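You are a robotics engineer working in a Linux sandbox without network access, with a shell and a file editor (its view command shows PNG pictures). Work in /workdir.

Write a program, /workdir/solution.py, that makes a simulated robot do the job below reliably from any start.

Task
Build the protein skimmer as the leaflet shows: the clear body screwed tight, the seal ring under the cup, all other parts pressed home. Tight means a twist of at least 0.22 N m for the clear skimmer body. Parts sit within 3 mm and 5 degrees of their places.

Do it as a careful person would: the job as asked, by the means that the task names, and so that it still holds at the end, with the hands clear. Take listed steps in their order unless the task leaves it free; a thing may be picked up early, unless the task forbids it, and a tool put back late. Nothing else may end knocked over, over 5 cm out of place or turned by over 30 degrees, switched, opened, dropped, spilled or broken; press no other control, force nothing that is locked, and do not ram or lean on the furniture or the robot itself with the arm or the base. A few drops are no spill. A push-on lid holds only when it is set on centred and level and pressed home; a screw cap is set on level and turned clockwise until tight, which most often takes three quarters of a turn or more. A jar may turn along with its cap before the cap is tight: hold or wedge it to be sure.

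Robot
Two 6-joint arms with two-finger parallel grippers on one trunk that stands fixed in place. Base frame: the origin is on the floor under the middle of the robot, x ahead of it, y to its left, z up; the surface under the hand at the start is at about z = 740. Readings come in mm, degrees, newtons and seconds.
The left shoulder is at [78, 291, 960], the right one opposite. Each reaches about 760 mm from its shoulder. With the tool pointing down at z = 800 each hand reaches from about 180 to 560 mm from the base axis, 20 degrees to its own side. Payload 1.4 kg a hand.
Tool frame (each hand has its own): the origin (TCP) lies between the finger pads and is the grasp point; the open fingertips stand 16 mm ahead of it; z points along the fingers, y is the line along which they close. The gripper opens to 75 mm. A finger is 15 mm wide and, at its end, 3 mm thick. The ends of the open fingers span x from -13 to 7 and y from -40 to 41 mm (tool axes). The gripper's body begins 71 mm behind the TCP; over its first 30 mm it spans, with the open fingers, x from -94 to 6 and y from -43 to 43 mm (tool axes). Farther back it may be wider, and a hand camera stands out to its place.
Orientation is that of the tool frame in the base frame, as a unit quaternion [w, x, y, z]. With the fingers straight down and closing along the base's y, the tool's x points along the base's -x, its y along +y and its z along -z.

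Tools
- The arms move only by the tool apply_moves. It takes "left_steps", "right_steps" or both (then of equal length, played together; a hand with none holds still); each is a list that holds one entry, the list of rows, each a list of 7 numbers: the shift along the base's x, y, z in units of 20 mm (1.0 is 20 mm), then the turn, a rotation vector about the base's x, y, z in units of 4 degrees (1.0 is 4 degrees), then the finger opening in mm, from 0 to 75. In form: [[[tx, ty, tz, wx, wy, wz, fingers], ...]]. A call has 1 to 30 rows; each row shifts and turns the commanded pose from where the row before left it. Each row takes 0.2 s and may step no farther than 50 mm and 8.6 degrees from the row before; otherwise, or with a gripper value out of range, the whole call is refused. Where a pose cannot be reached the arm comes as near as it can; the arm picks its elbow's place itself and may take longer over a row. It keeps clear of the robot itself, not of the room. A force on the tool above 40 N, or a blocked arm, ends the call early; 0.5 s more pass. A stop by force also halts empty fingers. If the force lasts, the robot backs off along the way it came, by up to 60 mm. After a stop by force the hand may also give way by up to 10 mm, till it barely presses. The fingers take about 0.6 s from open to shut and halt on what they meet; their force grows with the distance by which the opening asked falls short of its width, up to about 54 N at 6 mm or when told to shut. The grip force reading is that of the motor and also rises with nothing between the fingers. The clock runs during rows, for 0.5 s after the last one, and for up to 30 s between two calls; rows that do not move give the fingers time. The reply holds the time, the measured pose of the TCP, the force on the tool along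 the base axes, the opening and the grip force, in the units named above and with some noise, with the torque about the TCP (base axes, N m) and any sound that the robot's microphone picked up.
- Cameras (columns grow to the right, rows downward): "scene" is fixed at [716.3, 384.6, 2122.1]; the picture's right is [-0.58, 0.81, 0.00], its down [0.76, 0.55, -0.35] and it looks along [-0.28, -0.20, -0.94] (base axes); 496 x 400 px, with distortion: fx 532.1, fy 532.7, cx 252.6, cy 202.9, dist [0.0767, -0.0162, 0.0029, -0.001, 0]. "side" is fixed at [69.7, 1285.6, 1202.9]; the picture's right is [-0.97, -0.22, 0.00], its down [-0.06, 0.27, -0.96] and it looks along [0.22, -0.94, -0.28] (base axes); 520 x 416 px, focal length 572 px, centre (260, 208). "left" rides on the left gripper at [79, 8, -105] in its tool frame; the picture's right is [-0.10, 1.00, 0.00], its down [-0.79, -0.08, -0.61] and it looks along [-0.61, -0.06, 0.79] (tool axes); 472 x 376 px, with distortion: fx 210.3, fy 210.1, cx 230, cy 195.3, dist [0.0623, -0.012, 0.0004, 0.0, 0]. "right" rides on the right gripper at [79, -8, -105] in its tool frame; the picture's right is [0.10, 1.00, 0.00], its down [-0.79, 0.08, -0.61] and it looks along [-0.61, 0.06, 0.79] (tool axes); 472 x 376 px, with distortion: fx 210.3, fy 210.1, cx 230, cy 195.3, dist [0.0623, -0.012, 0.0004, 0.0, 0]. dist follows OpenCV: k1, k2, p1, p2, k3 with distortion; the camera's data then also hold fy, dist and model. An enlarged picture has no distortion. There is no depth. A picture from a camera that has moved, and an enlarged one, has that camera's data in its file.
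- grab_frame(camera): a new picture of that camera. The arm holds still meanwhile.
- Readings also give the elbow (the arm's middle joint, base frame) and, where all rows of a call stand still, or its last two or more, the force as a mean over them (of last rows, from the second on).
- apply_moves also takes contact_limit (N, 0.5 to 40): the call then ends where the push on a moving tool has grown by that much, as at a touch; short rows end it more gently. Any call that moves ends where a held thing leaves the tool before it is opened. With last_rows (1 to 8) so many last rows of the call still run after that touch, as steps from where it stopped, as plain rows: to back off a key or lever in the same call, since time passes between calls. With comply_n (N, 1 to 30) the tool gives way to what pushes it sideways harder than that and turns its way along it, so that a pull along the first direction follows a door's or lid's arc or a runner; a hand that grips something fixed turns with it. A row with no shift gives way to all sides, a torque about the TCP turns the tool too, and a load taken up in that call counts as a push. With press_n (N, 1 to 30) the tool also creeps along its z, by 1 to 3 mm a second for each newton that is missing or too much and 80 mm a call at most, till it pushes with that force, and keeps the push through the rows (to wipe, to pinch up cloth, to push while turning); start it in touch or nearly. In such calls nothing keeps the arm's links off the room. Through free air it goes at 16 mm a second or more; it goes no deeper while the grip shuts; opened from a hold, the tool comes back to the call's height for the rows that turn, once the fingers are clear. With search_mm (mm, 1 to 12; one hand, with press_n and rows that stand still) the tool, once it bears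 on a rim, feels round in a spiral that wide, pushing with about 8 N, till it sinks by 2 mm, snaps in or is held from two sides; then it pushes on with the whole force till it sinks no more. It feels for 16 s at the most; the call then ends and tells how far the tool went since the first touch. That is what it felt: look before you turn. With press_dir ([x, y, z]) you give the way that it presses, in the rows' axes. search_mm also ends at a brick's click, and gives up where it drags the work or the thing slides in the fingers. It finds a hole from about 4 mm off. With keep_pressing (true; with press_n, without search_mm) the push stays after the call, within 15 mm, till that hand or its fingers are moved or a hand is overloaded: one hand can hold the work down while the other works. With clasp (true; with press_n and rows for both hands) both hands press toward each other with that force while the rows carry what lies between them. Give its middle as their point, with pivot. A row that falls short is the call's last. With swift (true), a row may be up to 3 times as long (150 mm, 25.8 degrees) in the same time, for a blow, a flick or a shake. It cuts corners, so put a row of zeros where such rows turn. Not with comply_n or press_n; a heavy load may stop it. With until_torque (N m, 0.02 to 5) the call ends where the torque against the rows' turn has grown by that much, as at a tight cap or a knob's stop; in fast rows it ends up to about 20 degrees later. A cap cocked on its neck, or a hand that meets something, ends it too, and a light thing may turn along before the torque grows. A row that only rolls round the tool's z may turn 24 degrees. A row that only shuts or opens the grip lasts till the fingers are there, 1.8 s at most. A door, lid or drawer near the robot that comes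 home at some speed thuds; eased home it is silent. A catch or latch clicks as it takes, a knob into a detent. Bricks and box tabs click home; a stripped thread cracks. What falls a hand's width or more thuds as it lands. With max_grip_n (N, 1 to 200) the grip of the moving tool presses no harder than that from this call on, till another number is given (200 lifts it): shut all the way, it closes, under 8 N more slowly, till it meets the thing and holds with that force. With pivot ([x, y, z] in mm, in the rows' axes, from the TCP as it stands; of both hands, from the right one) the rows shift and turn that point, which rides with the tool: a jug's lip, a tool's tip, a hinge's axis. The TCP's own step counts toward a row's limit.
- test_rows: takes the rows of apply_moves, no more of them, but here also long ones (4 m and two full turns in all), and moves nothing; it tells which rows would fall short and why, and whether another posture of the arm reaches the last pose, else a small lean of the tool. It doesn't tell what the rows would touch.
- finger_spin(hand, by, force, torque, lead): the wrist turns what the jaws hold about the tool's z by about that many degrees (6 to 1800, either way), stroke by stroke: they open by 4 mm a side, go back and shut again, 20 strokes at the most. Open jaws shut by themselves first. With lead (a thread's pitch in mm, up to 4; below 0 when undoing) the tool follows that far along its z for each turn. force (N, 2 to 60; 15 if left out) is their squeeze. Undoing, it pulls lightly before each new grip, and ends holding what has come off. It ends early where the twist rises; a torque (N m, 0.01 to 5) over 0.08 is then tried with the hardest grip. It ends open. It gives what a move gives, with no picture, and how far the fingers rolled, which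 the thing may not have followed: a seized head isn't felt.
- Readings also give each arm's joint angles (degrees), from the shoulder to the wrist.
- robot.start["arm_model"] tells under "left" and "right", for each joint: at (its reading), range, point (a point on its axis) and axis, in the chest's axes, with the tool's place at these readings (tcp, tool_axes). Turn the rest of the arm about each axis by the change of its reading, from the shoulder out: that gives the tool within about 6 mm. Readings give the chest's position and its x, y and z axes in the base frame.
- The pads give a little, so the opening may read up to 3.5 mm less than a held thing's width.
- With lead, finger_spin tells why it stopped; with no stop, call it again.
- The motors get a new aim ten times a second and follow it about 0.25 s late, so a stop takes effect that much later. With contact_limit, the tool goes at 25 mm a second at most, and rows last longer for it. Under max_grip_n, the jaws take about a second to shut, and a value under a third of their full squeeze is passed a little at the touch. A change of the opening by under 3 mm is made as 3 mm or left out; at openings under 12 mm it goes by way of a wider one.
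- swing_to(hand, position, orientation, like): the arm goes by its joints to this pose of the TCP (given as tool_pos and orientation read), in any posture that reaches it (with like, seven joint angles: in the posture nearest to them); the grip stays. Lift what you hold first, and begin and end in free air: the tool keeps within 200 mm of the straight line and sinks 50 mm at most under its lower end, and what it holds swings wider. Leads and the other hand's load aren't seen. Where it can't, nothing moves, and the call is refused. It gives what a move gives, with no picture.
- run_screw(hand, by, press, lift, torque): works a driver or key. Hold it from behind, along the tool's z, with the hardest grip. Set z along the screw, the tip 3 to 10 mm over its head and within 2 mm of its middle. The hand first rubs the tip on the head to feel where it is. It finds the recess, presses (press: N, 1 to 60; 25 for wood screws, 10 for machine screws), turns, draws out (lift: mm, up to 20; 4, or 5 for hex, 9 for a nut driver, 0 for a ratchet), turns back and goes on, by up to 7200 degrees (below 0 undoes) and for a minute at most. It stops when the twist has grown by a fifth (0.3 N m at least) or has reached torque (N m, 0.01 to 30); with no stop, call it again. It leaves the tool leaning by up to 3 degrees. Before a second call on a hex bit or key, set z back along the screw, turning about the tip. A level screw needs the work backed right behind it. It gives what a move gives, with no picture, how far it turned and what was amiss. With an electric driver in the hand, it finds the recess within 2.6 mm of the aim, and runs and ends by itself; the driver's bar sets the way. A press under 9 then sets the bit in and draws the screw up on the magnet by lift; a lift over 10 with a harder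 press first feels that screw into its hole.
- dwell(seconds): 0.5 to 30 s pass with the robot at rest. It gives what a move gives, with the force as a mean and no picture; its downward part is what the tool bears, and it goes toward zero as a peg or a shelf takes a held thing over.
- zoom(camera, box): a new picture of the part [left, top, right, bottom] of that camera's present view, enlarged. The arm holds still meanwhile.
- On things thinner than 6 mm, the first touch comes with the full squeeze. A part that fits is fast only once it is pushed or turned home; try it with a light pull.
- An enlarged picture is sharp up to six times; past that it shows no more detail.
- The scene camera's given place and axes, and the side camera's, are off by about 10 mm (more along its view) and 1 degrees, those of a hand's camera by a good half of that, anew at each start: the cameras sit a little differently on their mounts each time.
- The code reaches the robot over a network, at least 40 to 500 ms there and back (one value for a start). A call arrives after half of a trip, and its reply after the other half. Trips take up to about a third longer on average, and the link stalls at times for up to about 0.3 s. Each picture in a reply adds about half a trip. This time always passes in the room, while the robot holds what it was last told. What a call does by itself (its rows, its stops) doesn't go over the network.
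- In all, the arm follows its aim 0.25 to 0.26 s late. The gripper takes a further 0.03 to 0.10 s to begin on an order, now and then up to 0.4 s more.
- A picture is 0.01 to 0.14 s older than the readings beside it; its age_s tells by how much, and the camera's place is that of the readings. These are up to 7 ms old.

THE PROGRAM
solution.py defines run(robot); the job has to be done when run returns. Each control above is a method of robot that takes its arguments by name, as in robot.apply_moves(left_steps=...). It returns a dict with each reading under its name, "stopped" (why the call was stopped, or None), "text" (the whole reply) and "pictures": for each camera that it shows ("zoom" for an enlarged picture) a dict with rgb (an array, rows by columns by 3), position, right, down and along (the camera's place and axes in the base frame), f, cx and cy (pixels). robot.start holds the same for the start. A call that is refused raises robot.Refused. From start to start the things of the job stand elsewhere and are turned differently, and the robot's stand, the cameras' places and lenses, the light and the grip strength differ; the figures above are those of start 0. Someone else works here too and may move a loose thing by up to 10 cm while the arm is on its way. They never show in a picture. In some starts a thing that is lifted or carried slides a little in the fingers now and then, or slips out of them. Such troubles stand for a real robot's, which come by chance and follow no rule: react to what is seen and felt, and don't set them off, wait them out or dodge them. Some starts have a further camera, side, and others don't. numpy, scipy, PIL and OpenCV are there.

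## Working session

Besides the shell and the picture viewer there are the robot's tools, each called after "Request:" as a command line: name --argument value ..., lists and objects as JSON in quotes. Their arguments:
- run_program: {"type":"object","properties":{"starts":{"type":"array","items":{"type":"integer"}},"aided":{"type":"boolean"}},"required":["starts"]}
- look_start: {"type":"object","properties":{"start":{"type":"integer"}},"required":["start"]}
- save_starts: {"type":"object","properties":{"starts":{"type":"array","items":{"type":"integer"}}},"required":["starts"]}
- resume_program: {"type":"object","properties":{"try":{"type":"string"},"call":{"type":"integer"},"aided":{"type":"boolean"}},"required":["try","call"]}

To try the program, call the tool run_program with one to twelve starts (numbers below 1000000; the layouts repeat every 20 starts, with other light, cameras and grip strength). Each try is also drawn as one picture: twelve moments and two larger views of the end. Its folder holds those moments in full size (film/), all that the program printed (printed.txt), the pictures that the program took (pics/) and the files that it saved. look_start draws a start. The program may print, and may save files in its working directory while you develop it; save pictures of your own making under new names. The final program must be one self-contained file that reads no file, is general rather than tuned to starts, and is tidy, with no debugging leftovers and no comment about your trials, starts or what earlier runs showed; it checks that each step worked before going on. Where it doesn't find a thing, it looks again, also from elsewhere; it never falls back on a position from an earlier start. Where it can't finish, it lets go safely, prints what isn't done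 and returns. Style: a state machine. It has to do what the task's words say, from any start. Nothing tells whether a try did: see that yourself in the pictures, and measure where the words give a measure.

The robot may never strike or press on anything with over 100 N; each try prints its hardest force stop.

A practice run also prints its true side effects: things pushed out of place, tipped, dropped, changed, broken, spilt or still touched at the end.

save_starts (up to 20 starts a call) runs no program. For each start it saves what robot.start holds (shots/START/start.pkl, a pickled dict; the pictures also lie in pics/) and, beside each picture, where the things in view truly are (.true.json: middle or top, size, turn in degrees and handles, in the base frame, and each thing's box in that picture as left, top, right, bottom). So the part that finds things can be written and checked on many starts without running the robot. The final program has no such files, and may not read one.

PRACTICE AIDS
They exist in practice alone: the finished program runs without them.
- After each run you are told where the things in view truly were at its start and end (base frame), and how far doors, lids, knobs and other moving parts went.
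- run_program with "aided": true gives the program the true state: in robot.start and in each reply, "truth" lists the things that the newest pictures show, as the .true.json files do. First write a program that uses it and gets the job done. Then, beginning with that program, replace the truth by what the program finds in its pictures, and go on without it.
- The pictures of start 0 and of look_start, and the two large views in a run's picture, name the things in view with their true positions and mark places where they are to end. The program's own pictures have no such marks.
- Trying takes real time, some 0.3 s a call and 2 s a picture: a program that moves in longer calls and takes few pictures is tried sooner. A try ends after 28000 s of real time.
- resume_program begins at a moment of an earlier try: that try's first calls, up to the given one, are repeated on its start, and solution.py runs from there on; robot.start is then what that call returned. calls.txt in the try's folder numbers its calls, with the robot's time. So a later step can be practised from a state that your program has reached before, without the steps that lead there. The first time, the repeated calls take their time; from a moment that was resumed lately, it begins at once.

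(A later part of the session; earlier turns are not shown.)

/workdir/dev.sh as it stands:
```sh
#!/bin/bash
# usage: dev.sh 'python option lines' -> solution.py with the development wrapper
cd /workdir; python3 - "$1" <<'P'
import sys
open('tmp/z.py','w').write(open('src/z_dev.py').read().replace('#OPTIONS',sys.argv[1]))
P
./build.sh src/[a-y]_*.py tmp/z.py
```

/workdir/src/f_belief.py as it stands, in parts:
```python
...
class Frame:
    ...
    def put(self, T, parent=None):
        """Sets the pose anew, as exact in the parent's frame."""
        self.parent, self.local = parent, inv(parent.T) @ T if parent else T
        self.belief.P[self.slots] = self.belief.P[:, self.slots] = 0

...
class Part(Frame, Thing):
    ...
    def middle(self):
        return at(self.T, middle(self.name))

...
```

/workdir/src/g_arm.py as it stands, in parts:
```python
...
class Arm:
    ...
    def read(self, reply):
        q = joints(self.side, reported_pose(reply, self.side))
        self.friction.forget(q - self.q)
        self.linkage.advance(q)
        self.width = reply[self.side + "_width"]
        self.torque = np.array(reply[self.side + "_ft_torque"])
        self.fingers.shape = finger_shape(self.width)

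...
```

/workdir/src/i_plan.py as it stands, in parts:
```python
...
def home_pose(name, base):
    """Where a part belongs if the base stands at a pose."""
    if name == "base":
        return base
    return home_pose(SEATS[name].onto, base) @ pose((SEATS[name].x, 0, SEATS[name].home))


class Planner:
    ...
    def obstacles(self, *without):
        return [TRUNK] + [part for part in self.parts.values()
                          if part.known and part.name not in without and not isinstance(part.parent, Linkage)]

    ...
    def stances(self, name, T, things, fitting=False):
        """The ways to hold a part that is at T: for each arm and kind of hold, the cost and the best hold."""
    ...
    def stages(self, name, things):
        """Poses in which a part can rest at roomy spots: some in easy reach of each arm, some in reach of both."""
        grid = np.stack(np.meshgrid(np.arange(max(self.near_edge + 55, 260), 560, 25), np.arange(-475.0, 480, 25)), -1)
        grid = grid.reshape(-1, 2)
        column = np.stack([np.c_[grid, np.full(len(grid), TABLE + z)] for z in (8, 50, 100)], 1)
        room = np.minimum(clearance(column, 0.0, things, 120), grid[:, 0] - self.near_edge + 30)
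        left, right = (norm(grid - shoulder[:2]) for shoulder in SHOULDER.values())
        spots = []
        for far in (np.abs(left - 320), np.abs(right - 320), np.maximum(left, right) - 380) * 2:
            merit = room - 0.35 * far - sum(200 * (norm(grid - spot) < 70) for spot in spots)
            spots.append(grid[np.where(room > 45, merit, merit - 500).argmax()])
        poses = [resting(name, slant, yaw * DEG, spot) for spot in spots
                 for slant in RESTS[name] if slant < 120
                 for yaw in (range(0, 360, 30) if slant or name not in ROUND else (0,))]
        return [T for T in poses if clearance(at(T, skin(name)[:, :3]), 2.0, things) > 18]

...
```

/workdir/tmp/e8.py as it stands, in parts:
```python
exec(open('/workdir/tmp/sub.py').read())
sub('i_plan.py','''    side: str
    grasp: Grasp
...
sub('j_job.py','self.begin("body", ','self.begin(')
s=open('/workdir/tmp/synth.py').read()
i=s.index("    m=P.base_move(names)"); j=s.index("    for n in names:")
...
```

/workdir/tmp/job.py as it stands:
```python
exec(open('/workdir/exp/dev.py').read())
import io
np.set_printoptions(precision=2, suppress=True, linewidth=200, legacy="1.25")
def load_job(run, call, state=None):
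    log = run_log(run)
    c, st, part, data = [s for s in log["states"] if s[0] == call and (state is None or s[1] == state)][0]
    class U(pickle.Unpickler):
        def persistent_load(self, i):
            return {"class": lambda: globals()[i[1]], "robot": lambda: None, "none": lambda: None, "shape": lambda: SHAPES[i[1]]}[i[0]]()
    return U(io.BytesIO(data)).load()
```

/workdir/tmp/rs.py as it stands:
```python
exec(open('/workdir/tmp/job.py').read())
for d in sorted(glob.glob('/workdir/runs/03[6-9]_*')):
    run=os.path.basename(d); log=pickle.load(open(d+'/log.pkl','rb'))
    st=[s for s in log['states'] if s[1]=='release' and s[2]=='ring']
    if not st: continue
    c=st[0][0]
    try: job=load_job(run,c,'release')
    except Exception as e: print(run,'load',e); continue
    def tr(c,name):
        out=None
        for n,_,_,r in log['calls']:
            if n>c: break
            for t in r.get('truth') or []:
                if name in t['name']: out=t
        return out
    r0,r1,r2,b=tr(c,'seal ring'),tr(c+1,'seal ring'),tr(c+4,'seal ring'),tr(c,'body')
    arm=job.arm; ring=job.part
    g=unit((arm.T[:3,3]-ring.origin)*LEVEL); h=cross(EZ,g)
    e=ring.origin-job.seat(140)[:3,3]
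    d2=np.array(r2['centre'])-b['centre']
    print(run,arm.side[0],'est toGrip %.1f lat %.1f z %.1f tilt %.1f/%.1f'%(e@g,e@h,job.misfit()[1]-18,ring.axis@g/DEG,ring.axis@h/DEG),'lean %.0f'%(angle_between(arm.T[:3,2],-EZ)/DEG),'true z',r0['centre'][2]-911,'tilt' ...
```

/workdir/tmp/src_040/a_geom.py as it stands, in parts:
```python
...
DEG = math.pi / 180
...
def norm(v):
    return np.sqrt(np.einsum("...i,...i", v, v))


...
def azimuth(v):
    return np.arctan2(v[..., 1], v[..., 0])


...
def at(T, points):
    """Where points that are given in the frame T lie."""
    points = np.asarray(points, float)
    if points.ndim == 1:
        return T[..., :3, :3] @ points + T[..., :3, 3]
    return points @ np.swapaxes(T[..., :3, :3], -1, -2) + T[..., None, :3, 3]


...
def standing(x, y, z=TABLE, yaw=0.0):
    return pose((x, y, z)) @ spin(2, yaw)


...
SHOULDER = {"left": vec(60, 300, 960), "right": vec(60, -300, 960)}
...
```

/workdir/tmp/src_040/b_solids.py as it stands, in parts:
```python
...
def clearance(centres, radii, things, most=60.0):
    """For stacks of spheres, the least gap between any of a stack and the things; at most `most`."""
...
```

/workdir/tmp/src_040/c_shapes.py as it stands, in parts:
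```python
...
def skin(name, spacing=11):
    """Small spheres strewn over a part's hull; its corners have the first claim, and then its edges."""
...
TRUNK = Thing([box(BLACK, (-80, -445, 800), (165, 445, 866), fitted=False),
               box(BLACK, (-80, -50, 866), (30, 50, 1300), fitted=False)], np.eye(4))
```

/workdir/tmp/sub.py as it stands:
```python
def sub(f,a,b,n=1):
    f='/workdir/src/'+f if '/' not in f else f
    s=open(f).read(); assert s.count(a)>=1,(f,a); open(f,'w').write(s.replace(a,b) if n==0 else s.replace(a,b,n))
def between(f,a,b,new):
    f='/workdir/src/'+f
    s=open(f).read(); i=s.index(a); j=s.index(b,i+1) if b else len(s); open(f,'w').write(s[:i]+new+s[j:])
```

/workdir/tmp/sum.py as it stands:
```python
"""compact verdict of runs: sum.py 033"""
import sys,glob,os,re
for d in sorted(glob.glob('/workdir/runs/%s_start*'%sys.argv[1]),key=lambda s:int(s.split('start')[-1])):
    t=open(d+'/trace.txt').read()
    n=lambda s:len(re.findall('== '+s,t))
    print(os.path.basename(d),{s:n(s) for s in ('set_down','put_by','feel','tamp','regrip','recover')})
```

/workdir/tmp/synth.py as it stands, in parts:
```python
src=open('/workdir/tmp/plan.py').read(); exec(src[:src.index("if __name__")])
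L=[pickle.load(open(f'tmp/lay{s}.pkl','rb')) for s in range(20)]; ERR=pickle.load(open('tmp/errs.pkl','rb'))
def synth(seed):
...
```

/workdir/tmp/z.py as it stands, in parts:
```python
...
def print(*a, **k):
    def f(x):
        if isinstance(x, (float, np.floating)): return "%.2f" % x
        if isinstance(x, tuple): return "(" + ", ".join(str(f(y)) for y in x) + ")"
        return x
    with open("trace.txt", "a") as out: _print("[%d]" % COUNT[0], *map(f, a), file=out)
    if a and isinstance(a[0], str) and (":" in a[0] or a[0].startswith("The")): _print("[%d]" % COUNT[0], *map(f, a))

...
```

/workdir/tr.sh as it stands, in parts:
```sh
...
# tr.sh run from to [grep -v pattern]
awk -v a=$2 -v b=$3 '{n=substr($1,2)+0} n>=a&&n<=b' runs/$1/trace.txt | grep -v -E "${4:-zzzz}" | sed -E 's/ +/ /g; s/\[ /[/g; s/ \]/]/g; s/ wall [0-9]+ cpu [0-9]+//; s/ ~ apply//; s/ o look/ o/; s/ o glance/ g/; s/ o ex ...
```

```bash
cd /workdir && cat > tmp/d4.py <<'E'
src=open('/workdir/tmp/synth.py').read(); exec(src[:src.rindex("if __name__")])
for s,site,moved in ((4,(390,-40),{'lid':(371,-200)}),(124,(390,60),{})):
    parts,arms,P,rng=synth(s)
    parts['base'].put(standing(*site,yaw=90*DEG))
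    for n,p in moved.items(): parts[n].put(standing(*p))
    parts['plate'].put(home_pose('plate',parts['base'].T))
    th=P.obstacles('body'); b=parts['body']
    f=lambda d:[(k[0][0],k[1].height,int(k[2]),round(float(v[0]),1)) for k,v in d.items()]
    print(s,b.middle,azimuth(b.axis)/DEG); print('home',f(P.stances('body',home_pose('body',parts['base'].T),th,True))); print('start',f(P.stances('body',b.T,th)))
    st=P.stages('body',th)
    for T in st:
        if T[2,2]>.9: print(T[:2,3],sorted({(k[0][0],int(k[2])) for k in P.stances('body',T,th) if k[1].height==130.5}))
    print(collections.Counter(tuple(at(T,middle('body'))[:2].round()) for T in st))
E
export OMP_NUM_THREADS=1; python3 tmp/d4.py
```

```text
4 [505.91 213.23 772.49] 171.77526858211425
home [('r', 130.5, 0, 0.9), ('r', 132, 0, 1.1)]
start [('l', 130.5, -70, 0.4), ('l', 130.5, -60, 0.8), ('l', 130.5, -50, 1.2), ('r', 130.5, -70, 12.5), ('r', 130.5, -50, 12.7), ('r', 130.5, -60, 13.1), ('l', 132, -70, 0.6), ('l', 132, -60, 1.0), ('l', 132, -50, 1.4), ('r', 132, -70, 14.0), ('r', 132, -50, 14.1), ('r', 132, -60, 14.6), ('l', 102, -100, 1.9), ('l', 102, -90, 2.0), ('l', 102, -80, 2.1), ('l', 102, -70, 2.3), ('l', 102, -60, 2.7), ('l', 102, -50, 3.1), ('r', 102, -60, 8.1), ('r', 102, -70, 8.4), ('r', 102, -50, 8.6), ('l', 78, -60, 2.9), ('r', 78, -60, 8.5)]
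[421. 275.] [('l', -70), ('l', -60), ('l', -50), ('l', -40), ('l', -30), ('l', -20), ('l', -10), ('l', 0), ('l', 10), ('l', 20), ('l', 30), ('l', 40), ('l', 50), ('l', 60), ('l', 70), ('l', 80), ('r', 60), ('r', 70), ('r', 80), ('r', 90)]
[421. 175.] [('l', -70), ('l', -60), ('l', -50), ('l', -40), ('l', -30), ('l', -20), ('l', -10), ('l', 0), ('l', 10), ('l', 20), ('l', 30), ('l', 40), ('l', 50), ('l', 60), ('l', 70), ('l', 80), ('r', 40), ('r', 50), ('r', 60), ('r', 70), ('r', 80), ('r', 90)]
[396. 350.] [('l', -70), ('l', -60), ('l', -50), ('l', -40), ('l', -30), ('l', -20), ('l', -10), ('l', 0), ('l', 10), ('l', 20), ('l', 30), ('l', 40), ('l', 50), ('l', 60), ('l', 70), ('l', 80), ('r', 70), ('r', 80), ('r', 90)]
[546. -75.] [('l', 40), ('l', 50), ('l', 60), ('l', 70), ('l', 80), ('l', 90), ('r', -70), ('r', -60), ('r', -50), ('r', -40), ('r', -30), ('r', -20), ('r', 30), ('r', 40), ('r', 50), ('r', 60), ('r', 70), ('r', 80)]
[546.   0.] [('l', -60), ('l', -50), ('l', -40), ('l', 30), ('l', 40), ('l', 50), ('l', 60), ('l', 70), ('l', 80), ('l', 90), ('r', -60), ('r', -50), ('r', -40), ('r', -30), ('r', 30), ('r', 40), ('r', 50), ('r', 60), ('r', 70), ('r', 80)]
Counter({(np.float64(421.0), np.float64(275.0)): 13, (np.float64(421.0), np.float64(175.0)): 13, (np.float64(396.0), np.float64(350.0)): 13, (np.float64(546.0), np.float64(-75.0)): 13, (np.float64(546.0), np.float64(0.0)): 13})
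124 [756.93 387.25 772.49] -102.32464791055625
home [('l', 130.5, 0, 0.5), ('l', 132, 0, 0.8)]
start []
[421. 300.] [('l', -70), ('l', -60), ('l', -50), ('l', -40), ('l', -30), ('l', -20), ('l', -10), ('l', 0), ('l', 10), ('l', 20), ('l', 30), ('l', 40), ('l', 50), ('l', 60), ('l', 70), ('l', 80), ('r', 60), ('r', 70), ('r', 80), ('r', 90)]
[ 421. -300.] [('l', 60), ('l', 70), ('l', 80), ('l', 90), ('r', -70), ('r', -60), ('r', -50), ('r', -40), ('r', -30), ('r', -20), ('r', -10), ('r', 0), ('r', 10), ('r', 20), ('r', 30), ('r', 40), ('r', 50), ('r', 60), ('r', 70), ('r', 80)]
[521.  25.] [('l', -60), ('l', -50), ('l', -40), ('l', -30), ('l', -20), ('l', 30), ('l', 40), ('l', 50), ('l', 60), ('l', 70), ('l', 80), ('l', 90), ('r', -60), ('r', -50), ('r', -40), ('r', 30), ('r', 40), ('r', 50), ('r', 60), ('r', 70), ('r', 80), ('r', 90)]
[421. 375.] [('l', -70), ('l', -60), ('l', -50), ('l', -40), ('l', -30), ('l', -20), ('l', -10), ('l', 0), ('l', 10), ('l', 20), ('l', 30), ('l', 40), ('l', 50), ('l', 60), ('l', 70), ('l', 80), ('r', 80), ('r', 90)]
[ 421. -375.] [('l', 80), ('l', 90), ('r', -70), ('r', -60), ('r', -50), ('r', -40), ('r', -30), ('r', -20), ('r', -10), ('r', 0), ('r', 10), ('r', 20), ('r', 30), ('r', 40), ('r', 50), ('r', 60), ('r', 70), ('r', 80)]
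[ 371. -200.] [('l', -60), ('l', -50), ('l', -40), ('l', 40), ('l', 50), ('l', 60), ('l', 70), ('l', 80), ('l', 90), ('r', -70), ('r', -60), ('r', -50), ('r', -40), ('r', -30), ('r', -20), ('r', -10), ('r', 0), ('r', 10), ('r', 20), ('r', 30), ('r', 40), ('r', 50), ('r', 60), ('r', 70), ('r', 80)]
Counter({(np.float64(421.0), np.float64(300.0)): 13, (np.float64(421.0), np.float64(-300.0)): 13, (np.float64(421.0), np.float64(375.0)): 13, (np.float64(421.0), np.float64(-375.0)): 13, (np.float64(371.0), np.float64(-200.0)): 7, (np.float64(521.0), np.float64(25.0)): 2})
```

```bash
cd /workdir && python3 - <<'E'
exec(open('/workdir/tmp/sub.py').read())
sub('i_plan.py','return [T for T in poses if clearance(at(T, skin(name)[:, :3]), 2.0, things) > 18]','return [T for T in poses if clearance(at(T, skin(name)[:, :3]), 2.0, things) > (9 if T[2, 2] > 0.9 else 18)]')
E
export OMP_NUM_THREADS=1; time (timeout 560 python3 tmp/synth.py 4 $(seq 204 20 484) $(seq 200 203) $(seq 205 214) > tmp/s0.txt &  timeout 560 python3 tmp/synth.py $(seq 218 20 358) $(seq 219 20 359) $(seq 220 223) $(seq 225 234) > tmp/s1.txt; wait); cat tmp/s0.txt tmp/s1.txt | wc -l; grep -h "FAIL\|c[0-9]* c[0-9]* " tmp/s0.txt tmp/s1.txt
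```

```text
60
4 edge 316 c108 c19 lid:R0->(371,-200,0) c30 base:R20m37->(390,-40,90) plate:L0 body:L50>R40>R0 ring:R10 cup:R10 lid:R20 pipe:L10 knob:L30 tube:R0 muffler:R70>R40
264 edge 316 c86 c19 base:L30m37->(390,60,90) plate:L20 body:L90>L30>L0 ring:R20 cup:R30 lid:FAIL pipe:L10 knob:L0 tube:R0 muffler:L50
304 edge 316 c84 c71 base:L0->(390,-20,90) plate:L0 body:L120>L60>R0 ring:FAIL cup:R10 lid:R20 pipe:L10 knob:R10 tube:R40 muffler:R90>R40
324 edge 316 c82 c65 base:L10->(450,100,105) plate:L0 body:FAIL ring:L10 cup:R0>L10 lid:R40 pipe:L10 knob:L10 tube:R20 muffler:R40
299 edge 300 c77 c62 base:L10->(405,-60,59) plate:L10 body:FAIL ring:R0 cup:R10 lid:R40 pipe:L20 knob:R10 tube:R10 muffler:R80>R40
real	8m10.669s
user	15m50.945s
sys	0m2.259s
```

```bash
cd /workdir && cat > tmp/d5.py <<'E'
src=open('/workdir/tmp/synth.py').read(); exec(src[:src.rindex("if __name__")])
r=lambda p:min(norm(p[:2]-s[:2]) for s in SHOULDER.values())
for s,n in ((264,'lid'),(304,'ring'),(324,'body'),(299,'body')):
    parts,arms,P,rng=synth(s); p=parts[n]
    print(s,n,p.middle,'reach %.0f'%r(p.middle),'az %.0f'%(azimuth(p.axis)/DEG),len(P.stances(n,p.T,P.obstacles(n))),len(P.stances(n,p.T,[TRUNK])),'real max %.0f'%max(r(at(f[n],middle(n))) for f,e in L))
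E
export OMP_NUM_THREADS=1; python3 tmp/d5.py
```

```text
264 lid [706.84  -8.44 753.  ] reach 710 az 0 0 0 real max 632
304 ring [ 705.27 -244.16  760.97] reach 648 az 0 0 0 real max 603
324 body [702.42 544.07 772.49] reach 687 az 114 0 0 real max 645
299 body [666.64 527.41 772.49] reach 648 az -62 0 0 real max 645
```

```bash
cd /workdir && ./dev.sh '' && awk 'length>120' src/[a-y]_*.py; python3 -m pyflakes solution.py 2>&1 | head -5
```

```text
python3.13: No module named pyflakes
```

Request:
run_program --starts '[74,75,76,77,78,79,80,81,84,88,92,112]' --aided true

```text
start 74: the program ran to its end; ended at 860 s after 537 calls; force stops 0; side effects: none; picture: runs/052_start74/film.png
truly, at the start (base frame, mm): skimmer base middle [379.0, -73.0, 773.0], turned 118.0 degrees; black seal ring middle [490.0, -277.0, 761.0], turned -95.0 degrees; red bubble plate middle [442.0, 105.0, 750.0], turned 33.0 degrees; clear skimmer body middle [590.0, 346.0, 773.0], turned -113.0 degrees; collection cup middle [357.0, -410.0, 771.0], turned 176.0 degrees; red cup lid middle [589.0, -237.0, 753.0], turned -87.0 degrees; grey drain pipe middle [405.0, 335.0, 797.0], turned -87.0 degrees; red level knob middle [543.0, -30.0, 754.0], turned -100.0 degrees; blue air tube middle [482.0, -359.0, 800.0], turned -95.0 degrees; white air muffler middle [440.0, -473.0, 753.0], turned -160.0 degrees; skimmer parts holder middle [487.0, -307.0, 754.0], turned -95.0 degrees
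truly, at the end (base frame, mm): skimmer base middle [379.0, -73.0, 773.0], turned 118.0 degrees; black seal ring middle [379.0, -73.0, 893.0], turned 45.0 degrees; red bubble plate middle [379.0, -73.0, 798.0], turned 17.0 degrees; clear skimmer body middle [379.0, -73.0, 842.0], turned -112.0 degrees; collection cup middle [379.0, -73.0, 926.0], turned -135.0 degrees; red cup lid middle [379.0, -73.0, 964.0], turned -55.0 degrees; grey drain pipe middle [347.0, -13.0, 826.0], turned -60.0 degrees; red level knob middle [347.0, -13.0, 881.0], turned 124.0 degrees; blue air tube middle [410.0, -131.0, 840.0], turned -117.0 degrees; white air muffler middle [410.0, -131.0, 897.0], turned -76.0 degrees
[537] The skimmer is built.
wall 966 cpu 70 calls 537

start 75: the program ran to its end; ended at 859 s after 593 calls; force stops 0; side effects: none; picture: runs/052_start75/film.png
truly, at the start (base frame, mm): skimmer base middle [399.0, -93.0, 773.0], turned -10.0 degrees; black seal ring middle [612.0, -228.0, 761.0], turned -93.0 degrees; red bubble plate middle [401.0, 124.0, 750.0], turned -67.0 degrees; clear skimmer body middle [547.0, 51.0, 773.0], turned -154.0 degrees; collection cup middle [506.0, -299.0, 771.0], turned -114.0 degrees; red cup lid middle [372.0, -397.0, 753.0], turned -113.0 degrees; grey drain pipe middle [367.0, 348.0, 797.0], turned -54.0 degrees; red level knob middle [316.0, 68.0, 754.0], turned 9.0 degrees; blue air tube middle [609.0, -310.0, 800.0], turned -93.0 degrees; white air muffler middle [484.0, -538.0, 753.0], turned 32.0 degrees
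truly, at the end (base frame, mm): skimmer base middle [325.0, -74.0, 773.0], turned 88.0 degrees; black seal ring middle [326.0, -74.0, 893.0], turned -59.0 degrees; red bubble plate middle [325.0, -74.0, 798.0], turned -148.0 degrees; clear skimmer body middle [325.0, -74.0, 842.0], turned 84.0 degrees; collection cup middle [325.0, -74.0, 926.0], turned -82.0 degrees; red cup lid middle [325.0, -74.0, 964.0], turned -63.0 degrees; grey drain pipe middle [328.0, -6.0, 826.0], turned -37.0 degrees; red level knob middle [328.0, -6.0, 881.0], turned 67.0 degrees; blue air tube middle [323.0, -140.0, 840.0], turned -5.0 degrees; white air muffler middle [323.0, -140.0, 897.0], turned -50.0 degrees
[593] The skimmer is built.
wall 972 cpu 75 calls 593

start 76: the program ran to its end; ended at 757 s after 565 calls; force stops 0; side effects: none; picture: runs/052_start76/film.png
truly, at the start (base frame, mm): skimmer base middle [288.0, 113.0, 773.0], turned -130.0 degrees; black seal ring middle [286.0, -313.0, 761.0], turned -63.0 degrees; red bubble plate middle [256.0, 325.0, 750.0], turned 78.0 degrees; clear skimmer body middle [457.0, -71.0, 773.0], turned -156.0 degrees; collection cup middle [340.0, -624.0, 771.0], turned -34.0 degrees; red cup lid middle [427.0, -221.0, 753.0], turned -53.0 degrees; grey drain pipe middle [431.0, 245.0, 797.0], turned -104.0 degrees; red level knob middle [474.0, 330.0, 754.0], turned 133.0 degrees; blue air tube middle [324.0, -386.0, 800.0], turned -63.0 degrees; white air muffler middle [258.0, -69.0, 753.0], turned -57.0 degrees; skimmer parts holder middle [300.0, -340.0, 754.0], turned -63.0 degrees; leaflet middle [696.0, -196.0, 873.0], turned -97.0 degrees
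truly, at the end (base frame, mm): skimmer base middle [270.0, 100.0, 773.0], turned 90.0 degrees; black seal ring middle [270.0, 101.0, 893.0], turned -140.0 degrees; red bubble plate middle [270.0, 100.0, 798.0], turned -27.0 degrees; clear skimmer body middle [270.0, 100.0, 842.0], turned 52.0 degrees; collection cup middle [270.0, 100.0, 926.0], turned 71.0 degrees; red cup lid middle [270.0, 100.0, 964.0], turned -11.0 degrees; grey drain pipe middle [270.0, 168.0, 825.0], turned -33.0 degrees; red level knob middle [270.0, 168.0, 881.0], turned 167.0 degrees; blue air tube middle [270.0, 34.0, 840.0], turned -75.0 degrees; white air muffler middle [270.0, 34.0, 897.0], turned -39.0 degrees; skimmer parts holder middle [301.0, -343.0, 754.0], turned -64.0 degrees; purple rock middle [319.0, 796.0, 765.0], turned -5.0 degrees
[346] reach: the lid is not where it was
[565] The skimmer is built.
wall 909 cpu 76 calls 565

start 77: the program ran to its end; ended at 940 s after 660 calls; force stops 0; side effects: none; picture: runs/052_start77/film.png
truly, at the start (base frame, mm): skimmer base middle [418.0, 65.0, 773.0], turned 103.0 degrees; black seal ring middle [576.0, -203.0, 761.0], turned -119.0 degrees; red bubble plate middle [467.0, 236.0, 750.0], turned 84.0 degrees; clear skimmer body middle [301.0, 326.0, 773.0], turned -163.0 degrees; collection cup middle [383.0, -429.0, 771.0], turned -46.0 degrees; red cup lid middle [280.0, -150.0, 753.0], turned 148.0 degrees; grey drain pipe middle [467.0, 390.0, 797.0], turned -65.0 degrees; red level knob middle [259.0, 91.0, 754.0], turned 97.0 degrees; blue air tube middle [537.0, -275.0, 800.0], turned -119.0 degrees; white air muffler middle [374.0, -338.0, 753.0], turned -29.0 degrees; skimmer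 parts holder middle [562.0, -229.0, 754.0], turned -119.0 degrees; leaflet middle [739.0, 117.0, 873.0], turned -111.0 degrees
truly, at the end (base frame, mm): skimmer base middle [328.0, -21.0, 773.0], turned -1.0 degrees; black seal ring middle [328.0, -21.0, 893.0], turned 166.0 degrees; red bubble plate middle [328.0, -21.0, 798.0], turned 48.0 degrees; clear skimmer body middle [328.0, -21.0, 842.0], turned 143.0 degrees; collection cup middle [328.0, -21.0, 926.0], turned 14.0 degrees; red cup lid middle [328.0, -21.0, 964.0], turned 160.0 degrees; grey drain pipe middle [396.0, -22.0, 826.0], turned -84.0 degrees; red level knob middle [396.0, -22.0, 881.0], turned 52.0 degrees; blue air tube middle [262.0, -20.0, 840.0], turned 136.0 degrees; white air muffler middle [262.0, -20.0, 897.0], turned 67.0 degrees
[660] The skimmer is built.
wall 1049 cpu 98 calls 660

start 78: the program ran to its end; ended at 1019 s after 619 calls; force stops 0; side effects: none; picture: runs/052_start78/film.png
truly, at the start (base frame, mm): skimmer base middle [508.0, 0.0, 773.0], turned 106.0 degrees; black seal ring middle [564.0, -210.0, 761.0], turned -111.0 degrees; red bubble plate middle [360.0, 47.0, 750.0], turned 64.0 degrees; clear skimmer body middle [430.0, 285.0, 773.0], turned 142.0 degrees; collection cup middle [476.0, -379.0, 771.0], turned 21.0 degrees; red cup lid middle [370.0, -65.0, 753.0], turned -63.0 degrees; grey drain pipe middle [522.0, 216.0, 797.0], turned -91.0 degrees; red level knob middle [642.0, 338.0, 754.0], turned -123.0 degrees; blue air tube middle [534.0, -286.0, 800.0], turned -111.0 degrees; white air muffler middle [398.0, -224.0, 753.0], turned -2.0 degrees; skimmer parts holder middle [553.0, -238.0, 754.0], turned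 -111.0 degrees
truly, at the end (base frame, mm): skimmer base middle [411.0, 144.0, 773.0], turned 0.0 degrees; black seal ring middle [411.0, 144.0, 893.0], turned -35.0 degrees; red bubble plate middle [411.0, 144.0, 798.0], turned 80.0 degrees; clear skimmer body middle [411.0, 144.0, 842.0], turned -62.0 degrees; collection cup middle [411.0, 144.0, 926.0], turned 70.0 degrees; red cup lid middle [411.0, 144.0, 964.0], turned -24.0 degrees; grey drain pipe middle [479.0, 144.0, 826.0], turned 23.0 degrees; red level knob middle [479.0, 144.0, 881.0], turned 70.0 degrees; blue air tube middle [345.0, 145.0, 840.0], turned -25.0 degrees; white air muffler middle [345.0, 145.0, 897.0], turned -112.0 degrees
[619] The skimmer is built.
wall 1082 cpu 71 calls 619

start 79: the program ran to its end; ended at 1167 s after 632 calls; force stops 0; side effects: none; picture: runs/052_start79/film.png
truly, at the start (base frame, mm): skimmer base middle [525.0, 129.0, 773.0], turned 158.0 degrees; black seal ring middle [629.0, -81.0, 761.0], turned -115.0 degrees; red bubble plate middle [381.0, 397.0, 750.0], turned 115.0 degrees; clear skimmer body middle [669.0, 542.0, 773.0], turned 58.0 degrees; collection cup middle [426.0, -318.0, 771.0], turned -98.0 degrees; red cup lid middle [361.0, 186.0, 753.0], turned 16.0 degrees; grey drain pipe middle [484.0, 346.0, 797.0], turned -91.0 degrees; red level knob middle [708.0, 290.0, 754.0], turned -37.0 degrees; blue air tube middle [595.0, -156.0, 800.0], turned -115.0 degrees; white air muffler middle [379.0, -210.0, 753.0], turned -42.0 degrees
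truly, at the end (base frame, mm): skimmer base middle [355.0, -33.0, 773.0], turned 85.0 degrees; black seal ring middle [355.0, -32.0, 893.0], turned -49.0 degrees; red bubble plate middle [355.0, -33.0, 798.0], turned 37.0 degrees; clear skimmer body middle [355.0, -33.0, 842.0], turned 24.0 degrees; collection cup middle [355.0, -33.0, 926.0], turned -53.0 degrees; red cup lid middle [355.0, -33.0, 964.0], turned -10.0 degrees; grey drain pipe middle [361.0, 35.0, 826.0], turned -21.0 degrees; red level knob middle [361.0, 35.0, 881.0], turned -86.0 degrees; blue air tube middle [349.0, -98.0, 840.0], turned -64.0 degrees; white air muffler middle [349.0, -98.0, 897.0], turned -73.0 degrees
[632] The skimmer is built.
wall 1179 cpu 90 calls 632

start 80: the program ran to its end; ended at 821 s after 587 calls; force stops 0; side effects: none; picture: runs/052_start80/film.png
truly, at the start (base frame, mm): skimmer base middle [318.0, 15.0, 773.0], turned 107.0 degrees; black seal ring middle [300.0, -207.0, 761.0], turned -100.0 degrees; red bubble plate middle [460.0, 475.0, 750.0], turned 32.0 degrees; clear skimmer body middle [448.0, 303.0, 773.0], turned 153.0 degrees; collection cup middle [495.0, -257.0, 771.0], turned 131.0 degrees; red cup lid middle [540.0, -17.0, 753.0], turned 115.0 degrees; grey drain pipe middle [319.0, 405.0, 797.0], turned -96.0 degrees; red level knob middle [460.0, 125.0, 754.0], turned -117.0 degrees; blue air tube middle [285.0, -287.0, 800.0], turned -100.0 degrees; white air muffler middle [449.0, -391.0, 753.0], turned 36.0 degrees; skimmer parts holder middle [295.0, -236.0, 754.0], turned -100.0 degrees; leaflet middle [705.0, -36.0, 873.0], turned -92.0 degrees
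truly, at the end (base frame, mm): skimmer base middle [318.0, 15.0, 773.0], turned 107.0 degrees; black seal ring middle [318.0, 16.0, 893.0], turned 65.0 degrees; red bubble plate middle [318.0, 15.0, 798.0], turned -33.0 degrees; clear skimmer body middle [318.0, 15.0, 842.0], turned 97.0 degrees; collection cup middle [318.0, 15.0, 926.0], turned -179.0 degrees; red cup lid middle [318.0, 15.0, 964.0], turned 134.0 degrees; grey drain pipe middle [298.0, 80.0, 826.0], turned -63.0 degrees; red level knob middle [298.0, 80.0, 881.0], turned -40.0 degrees; blue air tube middle [338.0, -48.0, 840.0], turned -148.0 degrees; white air muffler middle [338.0, -48.0, 897.0], turned -48.0 degrees; skimmer parts holder middle [292.0, -236.0, 754.0], turned -102.0 degrees
[97] grasp: the body has slipped out of the fingers
[587] The skimmer is built.
wall 947 cpu 79 calls 587

start 81: the program ran to its end; ended at 953 s after 617 calls; force stops 0; side effects: none; picture: runs/052_start81/film.png
truly, at the start (base frame, mm): skimmer base middle [383.0, -9.0, 773.0], turned -7.0 degrees; black seal ring middle [417.0, -209.0, 761.0], turned -72.0 degrees; red bubble plate middle [576.0, 88.0, 750.0], turned -79.0 degrees; clear skimmer body middle [412.0, 182.0, 773.0], turned -146.0 degrees; collection cup middle [380.0, -505.0, 771.0], turned 154.0 degrees; red cup lid middle [327.0, -407.0, 753.0], turned 31.0 degrees; grey drain pipe middle [575.0, 273.0, 797.0], turned -126.0 degrees; red level knob middle [567.0, -20.0, 754.0], turned 66.0 degrees; blue air tube middle [443.0, -287.0, 800.0], turned -72.0 degrees; white air muffler middle [304.0, -115.0, 753.0], turned 115.0 degrees; skimmer parts holder middle [427.0, -237.0, 754.0], turned -72.0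 degrees
truly, at the end (base frame, mm): skimmer base middle [383.0, -9.0, 773.0], turned -7.0 degrees; black seal ring middle [383.0, -9.0, 893.0], turned -43.0 degrees; red bubble plate middle [383.0, -9.0, 798.0], turned -111.0 degrees; clear skimmer body middle [383.0, -9.0, 842.0], turned -141.0 degrees; collection cup middle [383.0, -9.0, 926.0], turned -132.0 degrees; red cup lid middle [383.0, -9.0, 964.0], turned 129.0 degrees; grey drain pipe middle [450.0, -18.0, 826.0], turned 61.0 degrees; red level knob middle [450.0, -18.0, 881.0], turned 89.0 degrees; blue air tube middle [318.0, -1.0, 840.0], turned 61.0 degrees; white air muffler middle [318.0, -1.0, 897.0], turned 137.0 degrees
[363] reach: the lid is not where it was
[617] The skimmer is built.
wall 1053 cpu 77 calls 617

start 84: the program ran to its end; ended at 779 s after 552 calls; force stops 0; side effects: none; picture: runs/052_start84/film.png
truly, at the start (base frame, mm): skimmer base middle [433.0, -98.0, 773.0], turned 140.0 degrees; black seal ring middle [568.0, -265.0, 761.0], turned -86.0 degrees; red bubble plate middle [357.0, 70.0, 750.0], turned 113.0 degrees; clear skimmer body middle [495.0, 140.0, 773.0], turned -146.0 degrees; collection cup middle [610.0, -559.0, 771.0], turned 111.0 degrees; red cup lid middle [616.0, -19.0, 753.0], turned 91.0 degrees; grey drain pipe middle [546.0, 332.0, 797.0], turned -74.0 degrees; red level knob middle [377.0, 150.0, 754.0], turned 29.0 degrees; blue air tube middle [573.0, -347.0, 800.0], turned -86.0 degrees; white air muffler middle [374.0, -437.0, 753.0], turned -169.0 degrees
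truly, at the end (base frame, mm): skimmer base middle [433.0, -98.0, 773.0], turned 140.0 degrees; black seal ring middle [433.0, -98.0, 893.0], turned -62.0 degrees; red bubble plate middle [433.0, -98.0, 798.0], turned 107.0 degrees; clear skimmer body middle [433.0, -98.0, 842.0], turned 70.0 degrees; collection cup middle [433.0, -98.0, 926.0], turned 167.0 degrees; red cup lid middle [433.0, -98.0, 964.0], turned 68.0 degrees; grey drain pipe middle [380.0, -55.0, 826.0], turned -128.0 degrees; red level knob middle [380.0, -55.0, 881.0], turned -101.0 degrees; blue air tube middle [484.0, -140.0, 840.0], turned -38.0 degrees; white air muffler middle [484.0, -140.0, 897.0], turned -64.0 degrees
[552] The skimmer is built.
wall 901 cpu 73 calls 552

start 88: the program ran to its end; ended at 841 s after 615 calls; force stops 0; side effects: none; picture: runs/052_start88/film.png
truly, at the start (base frame, mm): skimmer base middle [444.0, 5.0, 773.0], turned -67.0 degrees; black seal ring middle [358.0, -266.0, 761.0], turned -56.0 degrees; red bubble plate middle [267.0, -131.0, 750.0], turned -11.0 degrees; clear skimmer body middle [606.0, 386.0, 773.0], turned -140.0 degrees; collection cup middle [580.0, -488.0, 771.0], turned 150.0 degrees; red cup lid middle [305.0, 45.0, 753.0], turned -116.0 degrees; grey drain pipe middle [521.0, 224.0, 797.0], turned -57.0 degrees; red level knob middle [454.0, 315.0, 754.0], turned 175.0 degrees; blue air tube middle [404.0, -333.0, 800.0], turned -56.0 degrees; white air muffler middle [572.0, -110.0, 753.0], turned -112.0 degrees; skimmer parts holder middle [374.0, -290.0, 754.0], turned -56.0 degrees
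truly, at the end (base frame, mm): skimmer base middle [371.0, -81.0, 773.0], turned 105.0 degrees; black seal ring middle [371.0, -82.0, 893.0], turned -55.0 degrees; red bubble plate middle [371.0, -81.0, 798.0], turned -34.0 degrees; clear skimmer body middle [371.0, -81.0, 842.0], turned -65.0 degrees; collection cup middle [371.0, -81.0, 926.0], turned -163.0 degrees; red cup lid middle [371.0, -81.0, 964.0], turned -144.0 degrees; grey drain pipe middle [354.0, -15.0, 826.0], turned 93.0 degrees; red level knob middle [354.0, -15.0, 881.0], turned -140.0 degrees; blue air tube middle [388.0, -145.0, 840.0], turned -84.0 degrees; white air muffler middle [388.0, -145.0, 897.0], turned -80.0 degrees; skimmer parts holder middle [370.0, -290.0, 754.0], turned -57.0 degrees
[615] The skimmer is built.
wall 979 cpu 73 calls 615

start 92: the program ran to its end; ended at 1114 s after 689 calls; force stops 0; side effects: none; picture: runs/052_start92/film.png
truly, at the start (base frame, mm): skimmer base middle [568.0, 85.0, 773.0], turned 119.0 degrees; black seal ring middle [404.0, -51.0, 761.0], turned -92.0 degrees; red bubble plate middle [355.0, 128.0, 750.0], turned -14.0 degrees; clear skimmer body middle [541.0, 351.0, 773.0], turned 72.0 degrees; collection cup middle [523.0, -355.0, 771.0], turned 70.0 degrees; red cup lid middle [465.0, -215.0, 753.0], turned 98.0 degrees; grey drain pipe middle [628.0, 423.0, 797.0], turned -68.0 degrees; red level knob middle [399.0, 218.0, 754.0], turned 53.0 degrees; blue air tube middle [401.0, -133.0, 800.0], turned -92.0 degrees; white air muffler middle [628.0, -197.0, 753.0], turned 80.0 degrees; skimmer parts holder middle [403.0, -81.0, 754.0], turned -92.0 degrees
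truly, at the end (base frame, mm): skimmer base middle [446.0, 130.0, 773.0], turned 67.0 degrees; black seal ring middle [446.0, 131.0, 893.0], turned -101.0 degrees; red bubble plate middle [446.0, 130.0, 798.0], turned -4.0 degrees; clear skimmer body middle [446.0, 130.0, 842.0], turned -47.0 degrees; collection cup middle [446.0, 130.0, 926.0], turned 163.0 degrees; red cup lid middle [446.0, 130.0, 964.0], turned -179.0 degrees; grey drain pipe middle [472.0, 193.0, 826.0], turned -126.0 degrees; red level knob middle [472.0, 193.0, 881.0], turned -4.0 degrees; blue air tube middle [420.0, 70.0, 840.0], turned -113.0 degrees; white air muffler middle [420.0, 70.0, 897.0], turned -117.0 degrees
[689] The skimmer is built.
wall 1136 cpu 84 calls 689

start 112: the program ran to its end; ended at 1242 s after 696 calls; force stops 0; side effects: none; picture: runs/052_start112/film.png
truly, at the start (base frame, mm): skimmer base middle [568.0, 85.0, 773.0], turned 119.0 degrees; black seal ring middle [404.0, -51.0, 761.0], turned -92.0 degrees; red bubble plate middle [355.0, 128.0, 750.0], turned -14.0 degrees; clear skimmer body middle [541.0, 351.0, 773.0], turned 72.0 degrees; collection cup middle [523.0, -355.0, 771.0], turned 70.0 degrees; red cup lid middle [465.0, -215.0, 753.0], turned 98.0 degrees; grey drain pipe middle [628.0, 423.0, 797.0], turned -68.0 degrees; red level knob middle [399.0, 218.0, 754.0], turned 53.0 degrees; blue air tube middle [401.0, -133.0, 800.0], turned -92.0 degrees; white air muffler middle [628.0, -197.0, 753.0], turned 80.0 degrees; skimmer parts holder middle [403.0, -81.0, 754.0], turned -92.0 degrees
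truly, at the end (base frame, mm): skimmer base middle [448.0, 127.0, 773.0], turned 63.0 degrees; black seal ring middle [448.0, 127.0, 893.0], turned -107.0 degrees; red bubble plate middle [448.0, 127.0, 798.0], turned -6.0 degrees; clear skimmer body middle [448.0, 127.0, 842.0], turned -51.0 degrees; collection cup middle [448.0, 127.0, 926.0], turned -165.0 degrees; red cup lid middle [448.0, 127.0, 964.0], turned 179.0 degrees; grey drain pipe middle [479.0, 187.0, 826.0], turned -127.0 degrees; red level knob middle [479.0, 187.0, 881.0], turned 53.0 degrees; blue air tube middle [418.0, 68.0, 840.0], turned -147.0 degrees; white air muffler middle [418.0, 68.0, 897.0], turned -127.0 degrees
[696] The skimmer is built.
wall 1242 cpu 83 calls 696
```

```bash
cd /workdir && python3 tmp/sum.py 052 | cut -c1-330; sed -e 's/03\[6-9\]_/052_/' tmp/rs.py > tmp/rs2.py; python3 tmp/rs2.py; awk '/== choose/{n++} n==1' runs/052_start92/trace.txt | grep -v " o " | sed -E 's/ +/ /g' | cut -c1-140
```

```text
052_start74 {'set_down': 1, 'put_by': 0, 'feel': 0, 'tamp': 0, 'regrip': 3, 'recover': 0}
052_start75 {'set_down': 3, 'put_by': 0, 'feel': 0, 'tamp': 0, 'regrip': 3, 'recover': 0}
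052_start76 {'set_down': 2, 'put_by': 0, 'feel': 0, 'tamp': 0, 'regrip': 3, 'recover': 1}
052_start77 {'set_down': 5, 'put_by': 0, 'feel': 0, 'tamp': 0, 'regrip': 3, 'recover': 0}
052_start78 {'set_down': 5, 'put_by': 0, 'feel': 0, 'tamp': 0, 'regrip': 3, 'recover': 0}
052_start79 {'set_down': 4, 'put_by': 0, 'feel': 0, 'tamp': 0, 'regrip': 3, 'recover': 0}
052_start80 {'set_down': 2, 'put_by': 0, 'feel': 0, 'tamp': 0, 'regrip': 3, 'recover': 1}
052_start81 {'set_down': 2, 'put_by': 0, 'feel': 0, 'tamp': 0, 'regrip': 7, 'recover': 1}
052_start84 {'set_down': 1, 'put_by': 0, 'feel': 0, 'tamp': 0, 'regrip': 3, 'recover': 0}
052_start88 {'set_down': 3, 'put_by': 0, 'feel': 0, 'tamp': 0, 'regrip': 3, 'recover': 0}
052_start92 {'set_down': 6, 'put_by': 0, 'feel': 0, 'tamp': 0, 'regrip': 3, 'recover': 0}
052_start112 {'set_down': 6, 'put_by': 0, 'feel': 0, 'tamp': 0, 'regrip': 4, 'recover': 0}
052_start112 l est toGrip 0.4 lat -0.1 z 3.7 tilt 0.1/-0.1 lean 10 true z 4.0 tilt 1 -> 0 
052_start74 r est toGrip 0.1 lat -0.1 z 5.2 tilt 0.3/0.0 lean 1 true z 5.0 tilt 0 -> 0 
052_start75 r est toGrip -0.0 lat 0.1 z 5.8 tilt 0.1/-0.3 lean 20 true z 6.0 tilt 0 -> 0 
052_start76 r est toGrip 0.1 lat -0.2 z 6.5 tilt -0.3/0.7 lean 10 true z 6.0 tilt 1 -> 0 
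052_start77 r est toGrip -0.0 lat -0.1 z 11.2 tilt -0.1/-0.3 lean 18 true z 11.0 tilt 0 -> 21 off 0.9 -0.4
052_start78 l est toGrip -0.4 lat 0.0 z 3.2 tilt -0.1/0.0 lean 0 true z 3.0 tilt 0 -> 0 
052_start79 r est toGrip -0.3 lat 0.2 z 11.2 tilt 0.1/-0.2 lean 40 true z 11.0 tilt 0 -> 0 
052_start80 r est toGrip -0.2 lat 0.4 z 3.8 tilt 0.2/-0.1 lean 1 true z 4.0 tilt 0 -> 0 
052_start81 r est toGrip -0.1 lat 0.1 z 6.8 tilt -0.2/0.0 lean 10 true z 7.0 tilt 0 -> 0 
052_start84 r est toGrip 0.1 lat -0.2 z 6.0 tilt -0.2/-0.1 lean 10 true z 6.0 tilt 0 -> 0 
052_start88 r est toGrip 0.1 lat 0.3 z 4.3 tilt -0.0/0.1 lean 10 true z 4.0 tilt 1 -> 0 
052_start92 l est toGrip 0.2 lat 0.3 z 6.1 tilt 0.1/-0.0 lean 10 true z 6.0 tilt 1 -> 0 
[48] == choose base left wall 100 cpu 13 
[48] == reach base left wall 106 cpu 17 
[49] ~ apply l 19 t67 [527.5 143.4 874.3] F [-1.6 -0.3 0.2] M [-0.05 0.01 -0.08] w 45.00 0.00 
[52] ~ apply l 1 t69 [530.9 144.3 835.9] F [ 0.5 -0.2 1.5] M [-0.03 0.05 0. ] w 45.00 0.10 
[54] ~ apply l 8 t72 [531.5 145.7 811.9] F [ 3. -0.3 0.9] M [-0.01 0.02 0. ] w 45.00 0.10 
[56] ~ apply l 8 t75 [536.5 141.6 793.5] F [-7. 2.8 0.5] M [-0.03 0.05 -0.07] w 45.00 0.20 
[56] == close_in base left wall 116 cpu 17 
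[57] ~ apply l 8 t77 [537.7 139.8 790.4] F [-2.2 0.1 1.9] M [-0.01 0. -0.01] w 45.00 0.00 
[58] ~ apply l 8 t79 [534.2 141.5 786.5] F [-2. 1.7 0.3] M [-0.01 0.05 0. ] w 45.00 0.10 
[59] truth [568.0, 85.0, 773.0] 0 119.00 [740.0, 806.0] base [568.0, 85.0, 773.0] 119.00 0
[59] == grasp base left wall 120 cpu 17 
[60] ~ apply l 2 t81 [534.2 141.7 786.3] F [-6. 2.4 1.4] M [ 0. -0.12 -0.05] w 27.50 51.10 
[61] ~ apply l 8 t84 [535. 141.2 821.6] F [-1.8 0.7 -7.7] M [ 0.22 -0.03 0.01] w 27.70 51.10 
[63] truth [565.0, 85.0, 793.0] 13 117.00 [738.0, 848.0] base [565.0, 85.0, 793.0] 117.00 13
[63] == set_down base left wall 125 cpu 18 
[64] ~ apply l 10 t87 [503.2 174. 834.9] F [ 0.6 -0.6 -2.8] M [-0.06 -0.25 0.21] w 27.00 50.90 
[68] ~ apply l 8 t91 [498.6 177.2 814.1] F [-0.1 1.5 -0.4] M [-0.29 -0.13 -0.07] w 26.90 51.40 
[69] ~ apply l 8 t94 [493.1 183.2 801.3] F [ 0.6 1.5 -0.8] M [-0.29 -0.16 0.09] w 26.90 51.20 
[70] ~ apply l 8 t96 [483.7 187.8 794.1] F [-1. 2.7 -0.5] M [-0.21 -0.15 0.02] w 26.90 51.20 
[71] ~ apply l 6 t98 [483. 188.3 787.5] F [-1. 3.4 0.9] M [-0.09 -0.26 0.02] w 26.90 50.80 
[72] ~ apply l 2 t99 [482.4 189.6 786.4] F [0.4 2.6 8. ] M [-0.27 0.36 0.1 ] w 26.90 50.80 
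[73] ~ apply l 2 t100 [473.8 189.2 773.8] F [ 0.7 -0.5 1.3] M [-0.05 0.02 0.02] w 45.00 0.60 
[74] ~ apply l 8 t103 [452.7 210.3 797.8] F [ 0.7 -0.3 -1.3] M [ 0.04 -0.07 0.02] w 45.00 0.10 
[75] truth [446.0, 130.0, 773.0] 0 67.00 [740.0, 806.0] base [446.0, 130.0, 773.0] 67.00 0
```

```bash
cd /workdir && grep -H "not where it was\|slipped" runs/03[3-9]_*/printed.txt runs/040*/printed.txt runs/052*/printed.txt | sed -E 's/runs\///; s/\/printed.txt//; s/ is not where it was/ MOVED/; s/ has slipped out of the fingers/ SLIP/' | tr '\n' ';'; echo; awk '/== release ring/{n++} n>=1' runs/052_start77/trace.txt | grep "==\|truth" | head -24 | sed -E 's/ +/ /g; s/ wall [0-9]+ cpu [0-9]+//' | cut -c1-110
```

```text
033_start11:[125] close_in: the body MOVED;033_start12:[75] set_down: the base MOVED;033_start12:[417] reach: the cup MOVED;033_start12:[595] reach: the pipe MOVED;033_start12:[608] reach: the pipe MOVED;033_start12:[621] reach: the pipe MOVED;033_start12:[634] reach: the pipe MOVED;033_start12:[647] reach: the pipe MOVED;033_start12:[660] reach: the pipe MOVED;033_start12:[673] reach: the pipe MOVED;033_start13:[61] grasp: the base SLIP;033_start15:[148] reach: the body MOVED;033_start16:[367] reach: the lid MOVED;033_start18:[318] set_down: the holder MOVED;033_start19:[134] set_down: the body SLIP;033_start3:[52] reach: the base MOVED;033_start5:[380] close_in: the pipe MOVED;036_start20:[329] close_in: the lid MOVED;036_start23:[143] set_down: the body SLIP;036_start23:[171] reach: the body MOVED;036_start23:[187] reach: the body MOVED;036_start23:[203] reach: the body MOVED;036_start23:[219] reach: the body MOVED;036_start23:[235] reach: the body MOVED;036_start23:[251] reach: the body MOVED;036_start24:[500] reach: the muffler MOVED;036_start25:[71] set_down: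 the pipe MOVED;036_start25:[113] set_down: the base MOVED;036_start25:[433] reach: the cup MOVED;036_start25:[513] close_in: the lid MOVED;036_start27:[246] set_down: the tube MOVED;036_start27:[350] set_down: the body SLIP;036_start28:[80] reach: the tube MOVED;036_start28:[219] set_down: the body SLIP;036_start29:[384] reach: the lid MOVED;036_start30:[76] set_down: the base SLIP;036_start30:[117] close_in: the plate MOVED;036_start30:[438] close_in: the lid MOVED;036_start30:[462] close_in: the lid MOVED;037_start32:[181] grasp: the body SLIP;037_start35:[60] grasp: the base SLIP;037_start37:[61] reach: the base MOVED;038_start36:[57] grasp: the base SLIP;038_start45:[91] set_down: the pipe MOVED;038_start46:[282] reach: the cup MOVED;038_start48:[564] reach: the muffler MOVED;038_start50:[159] line_up: the body SLIP;038_start50:[223] line_up: the body SLIP;039_start53:[53] reach: the base MOVED;039_start54:[123] reach: the body MOVED;039_start55:[140] set_down: the body SLIP;039_start55:[177] grasp: the body SLIP;039_start55:[217] line_up: the body SLIP;039_start57:[532] reach: the knob MOVED;039_start59:[70] set_down: the base SLIP;039_start59:[109] set_down: the base SLIP;039_start59:[327] reach: the body MOVED;039_start59:[372] grasp: the body SLIP;040_start65:reach: the lid MOVED;040_start66:reach: the plate MOVED;040_start70:line_up: the cup SLIP;040_start71:reach: the base MOVED;052_start76:[346] reach: the lid MOVED;052_start80:[97] grasp: the body SLIP;052_start81:[363] reach: the lid MOVED;
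[304] == release ring right [ 0.08 29.19 0.22]
[306] truth [328.0, -21.0, 904.0] 21 -44.00 [891.0, 917.0] base [328.0, -20.0, 773.0] 0.00 0
[306] == find_ring ring right [ 0.08 29.19 0.22]
[311] truth [328.0, -21.0, 904.0] 21 -44.00 [891.0, 917.0] base [328.0, -20.0, 773.0] 0.00 0
[311] == inspect ring right [ 0.26 11.62 20.47]
[315] truth [328.0, -21.0, 904.0] 21 -44.00 [891.0, 917.0] base [328.0, -20.0, 773.0] 0.00 0
[315] == choose ring right [ 0.35 11.33 20.59]
[315] truth [328.0, -21.0, 904.0] 21 -44.00 [891.0, 917.0] base [328.0, -20.0, 773.0] 0.00 0
[315] == free_ring ring right [ 0.35 11.33 20.59]
[315] == reach ring right [ 0.35 11.33 20.59]
[321] == close_in ring right [ 0.35 11.34 20.68]
[323] truth [328.0, -21.0, 904.0] 21 -44.00 [891.0, 917.0] base [328.0, -20.0, 773.0] 0.00 0
[323] == unhook ring right [ 0.36 11.34 20.71]
[328] truth [328.0, -22.0, 906.0] 17 -50.00 [895.0, 918.0] base [328.0, -21.0, 773.0] -1.00 0
[328] == grasp ring right [ 0.36 11.34 20.71]
[331] truth [327.0, -24.0, 946.0] 16 -50.00 [935.0, 956.0] base [328.0, -21.0, 773.0] -1.00 0
[331] == line_up ring right [ 3.67 52.19 17.88]
[350] truth [328.0, -21.0, 915.0] 1 166.00 [912.0, 917.0] base [328.0, -21.0, 773.0] -1.00 0
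[350] == release ring right [ 0.23 21.85 0.15]
[352] truth [328.0, -21.0, 893.0] 0 166.00 [891.0, 895.0] base [328.0, -21.0, 773.0] -1.00 0
[352] == find_ring ring right [ 0.23 21.85 0.15]
[357] truth [328.0, -21.0, 893.0] 0 166.00 [891.0, 895.0] base [328.0, -21.0, 773.0] -1.00 0
[357] == inspect ring right [ 0.53 -0.02 0.27]
[361] truth [328.0, -21.0, 893.0] 0 166.00 [891.0, 895.0] base [328.0, -21.0, 773.0] -1.00 0
```

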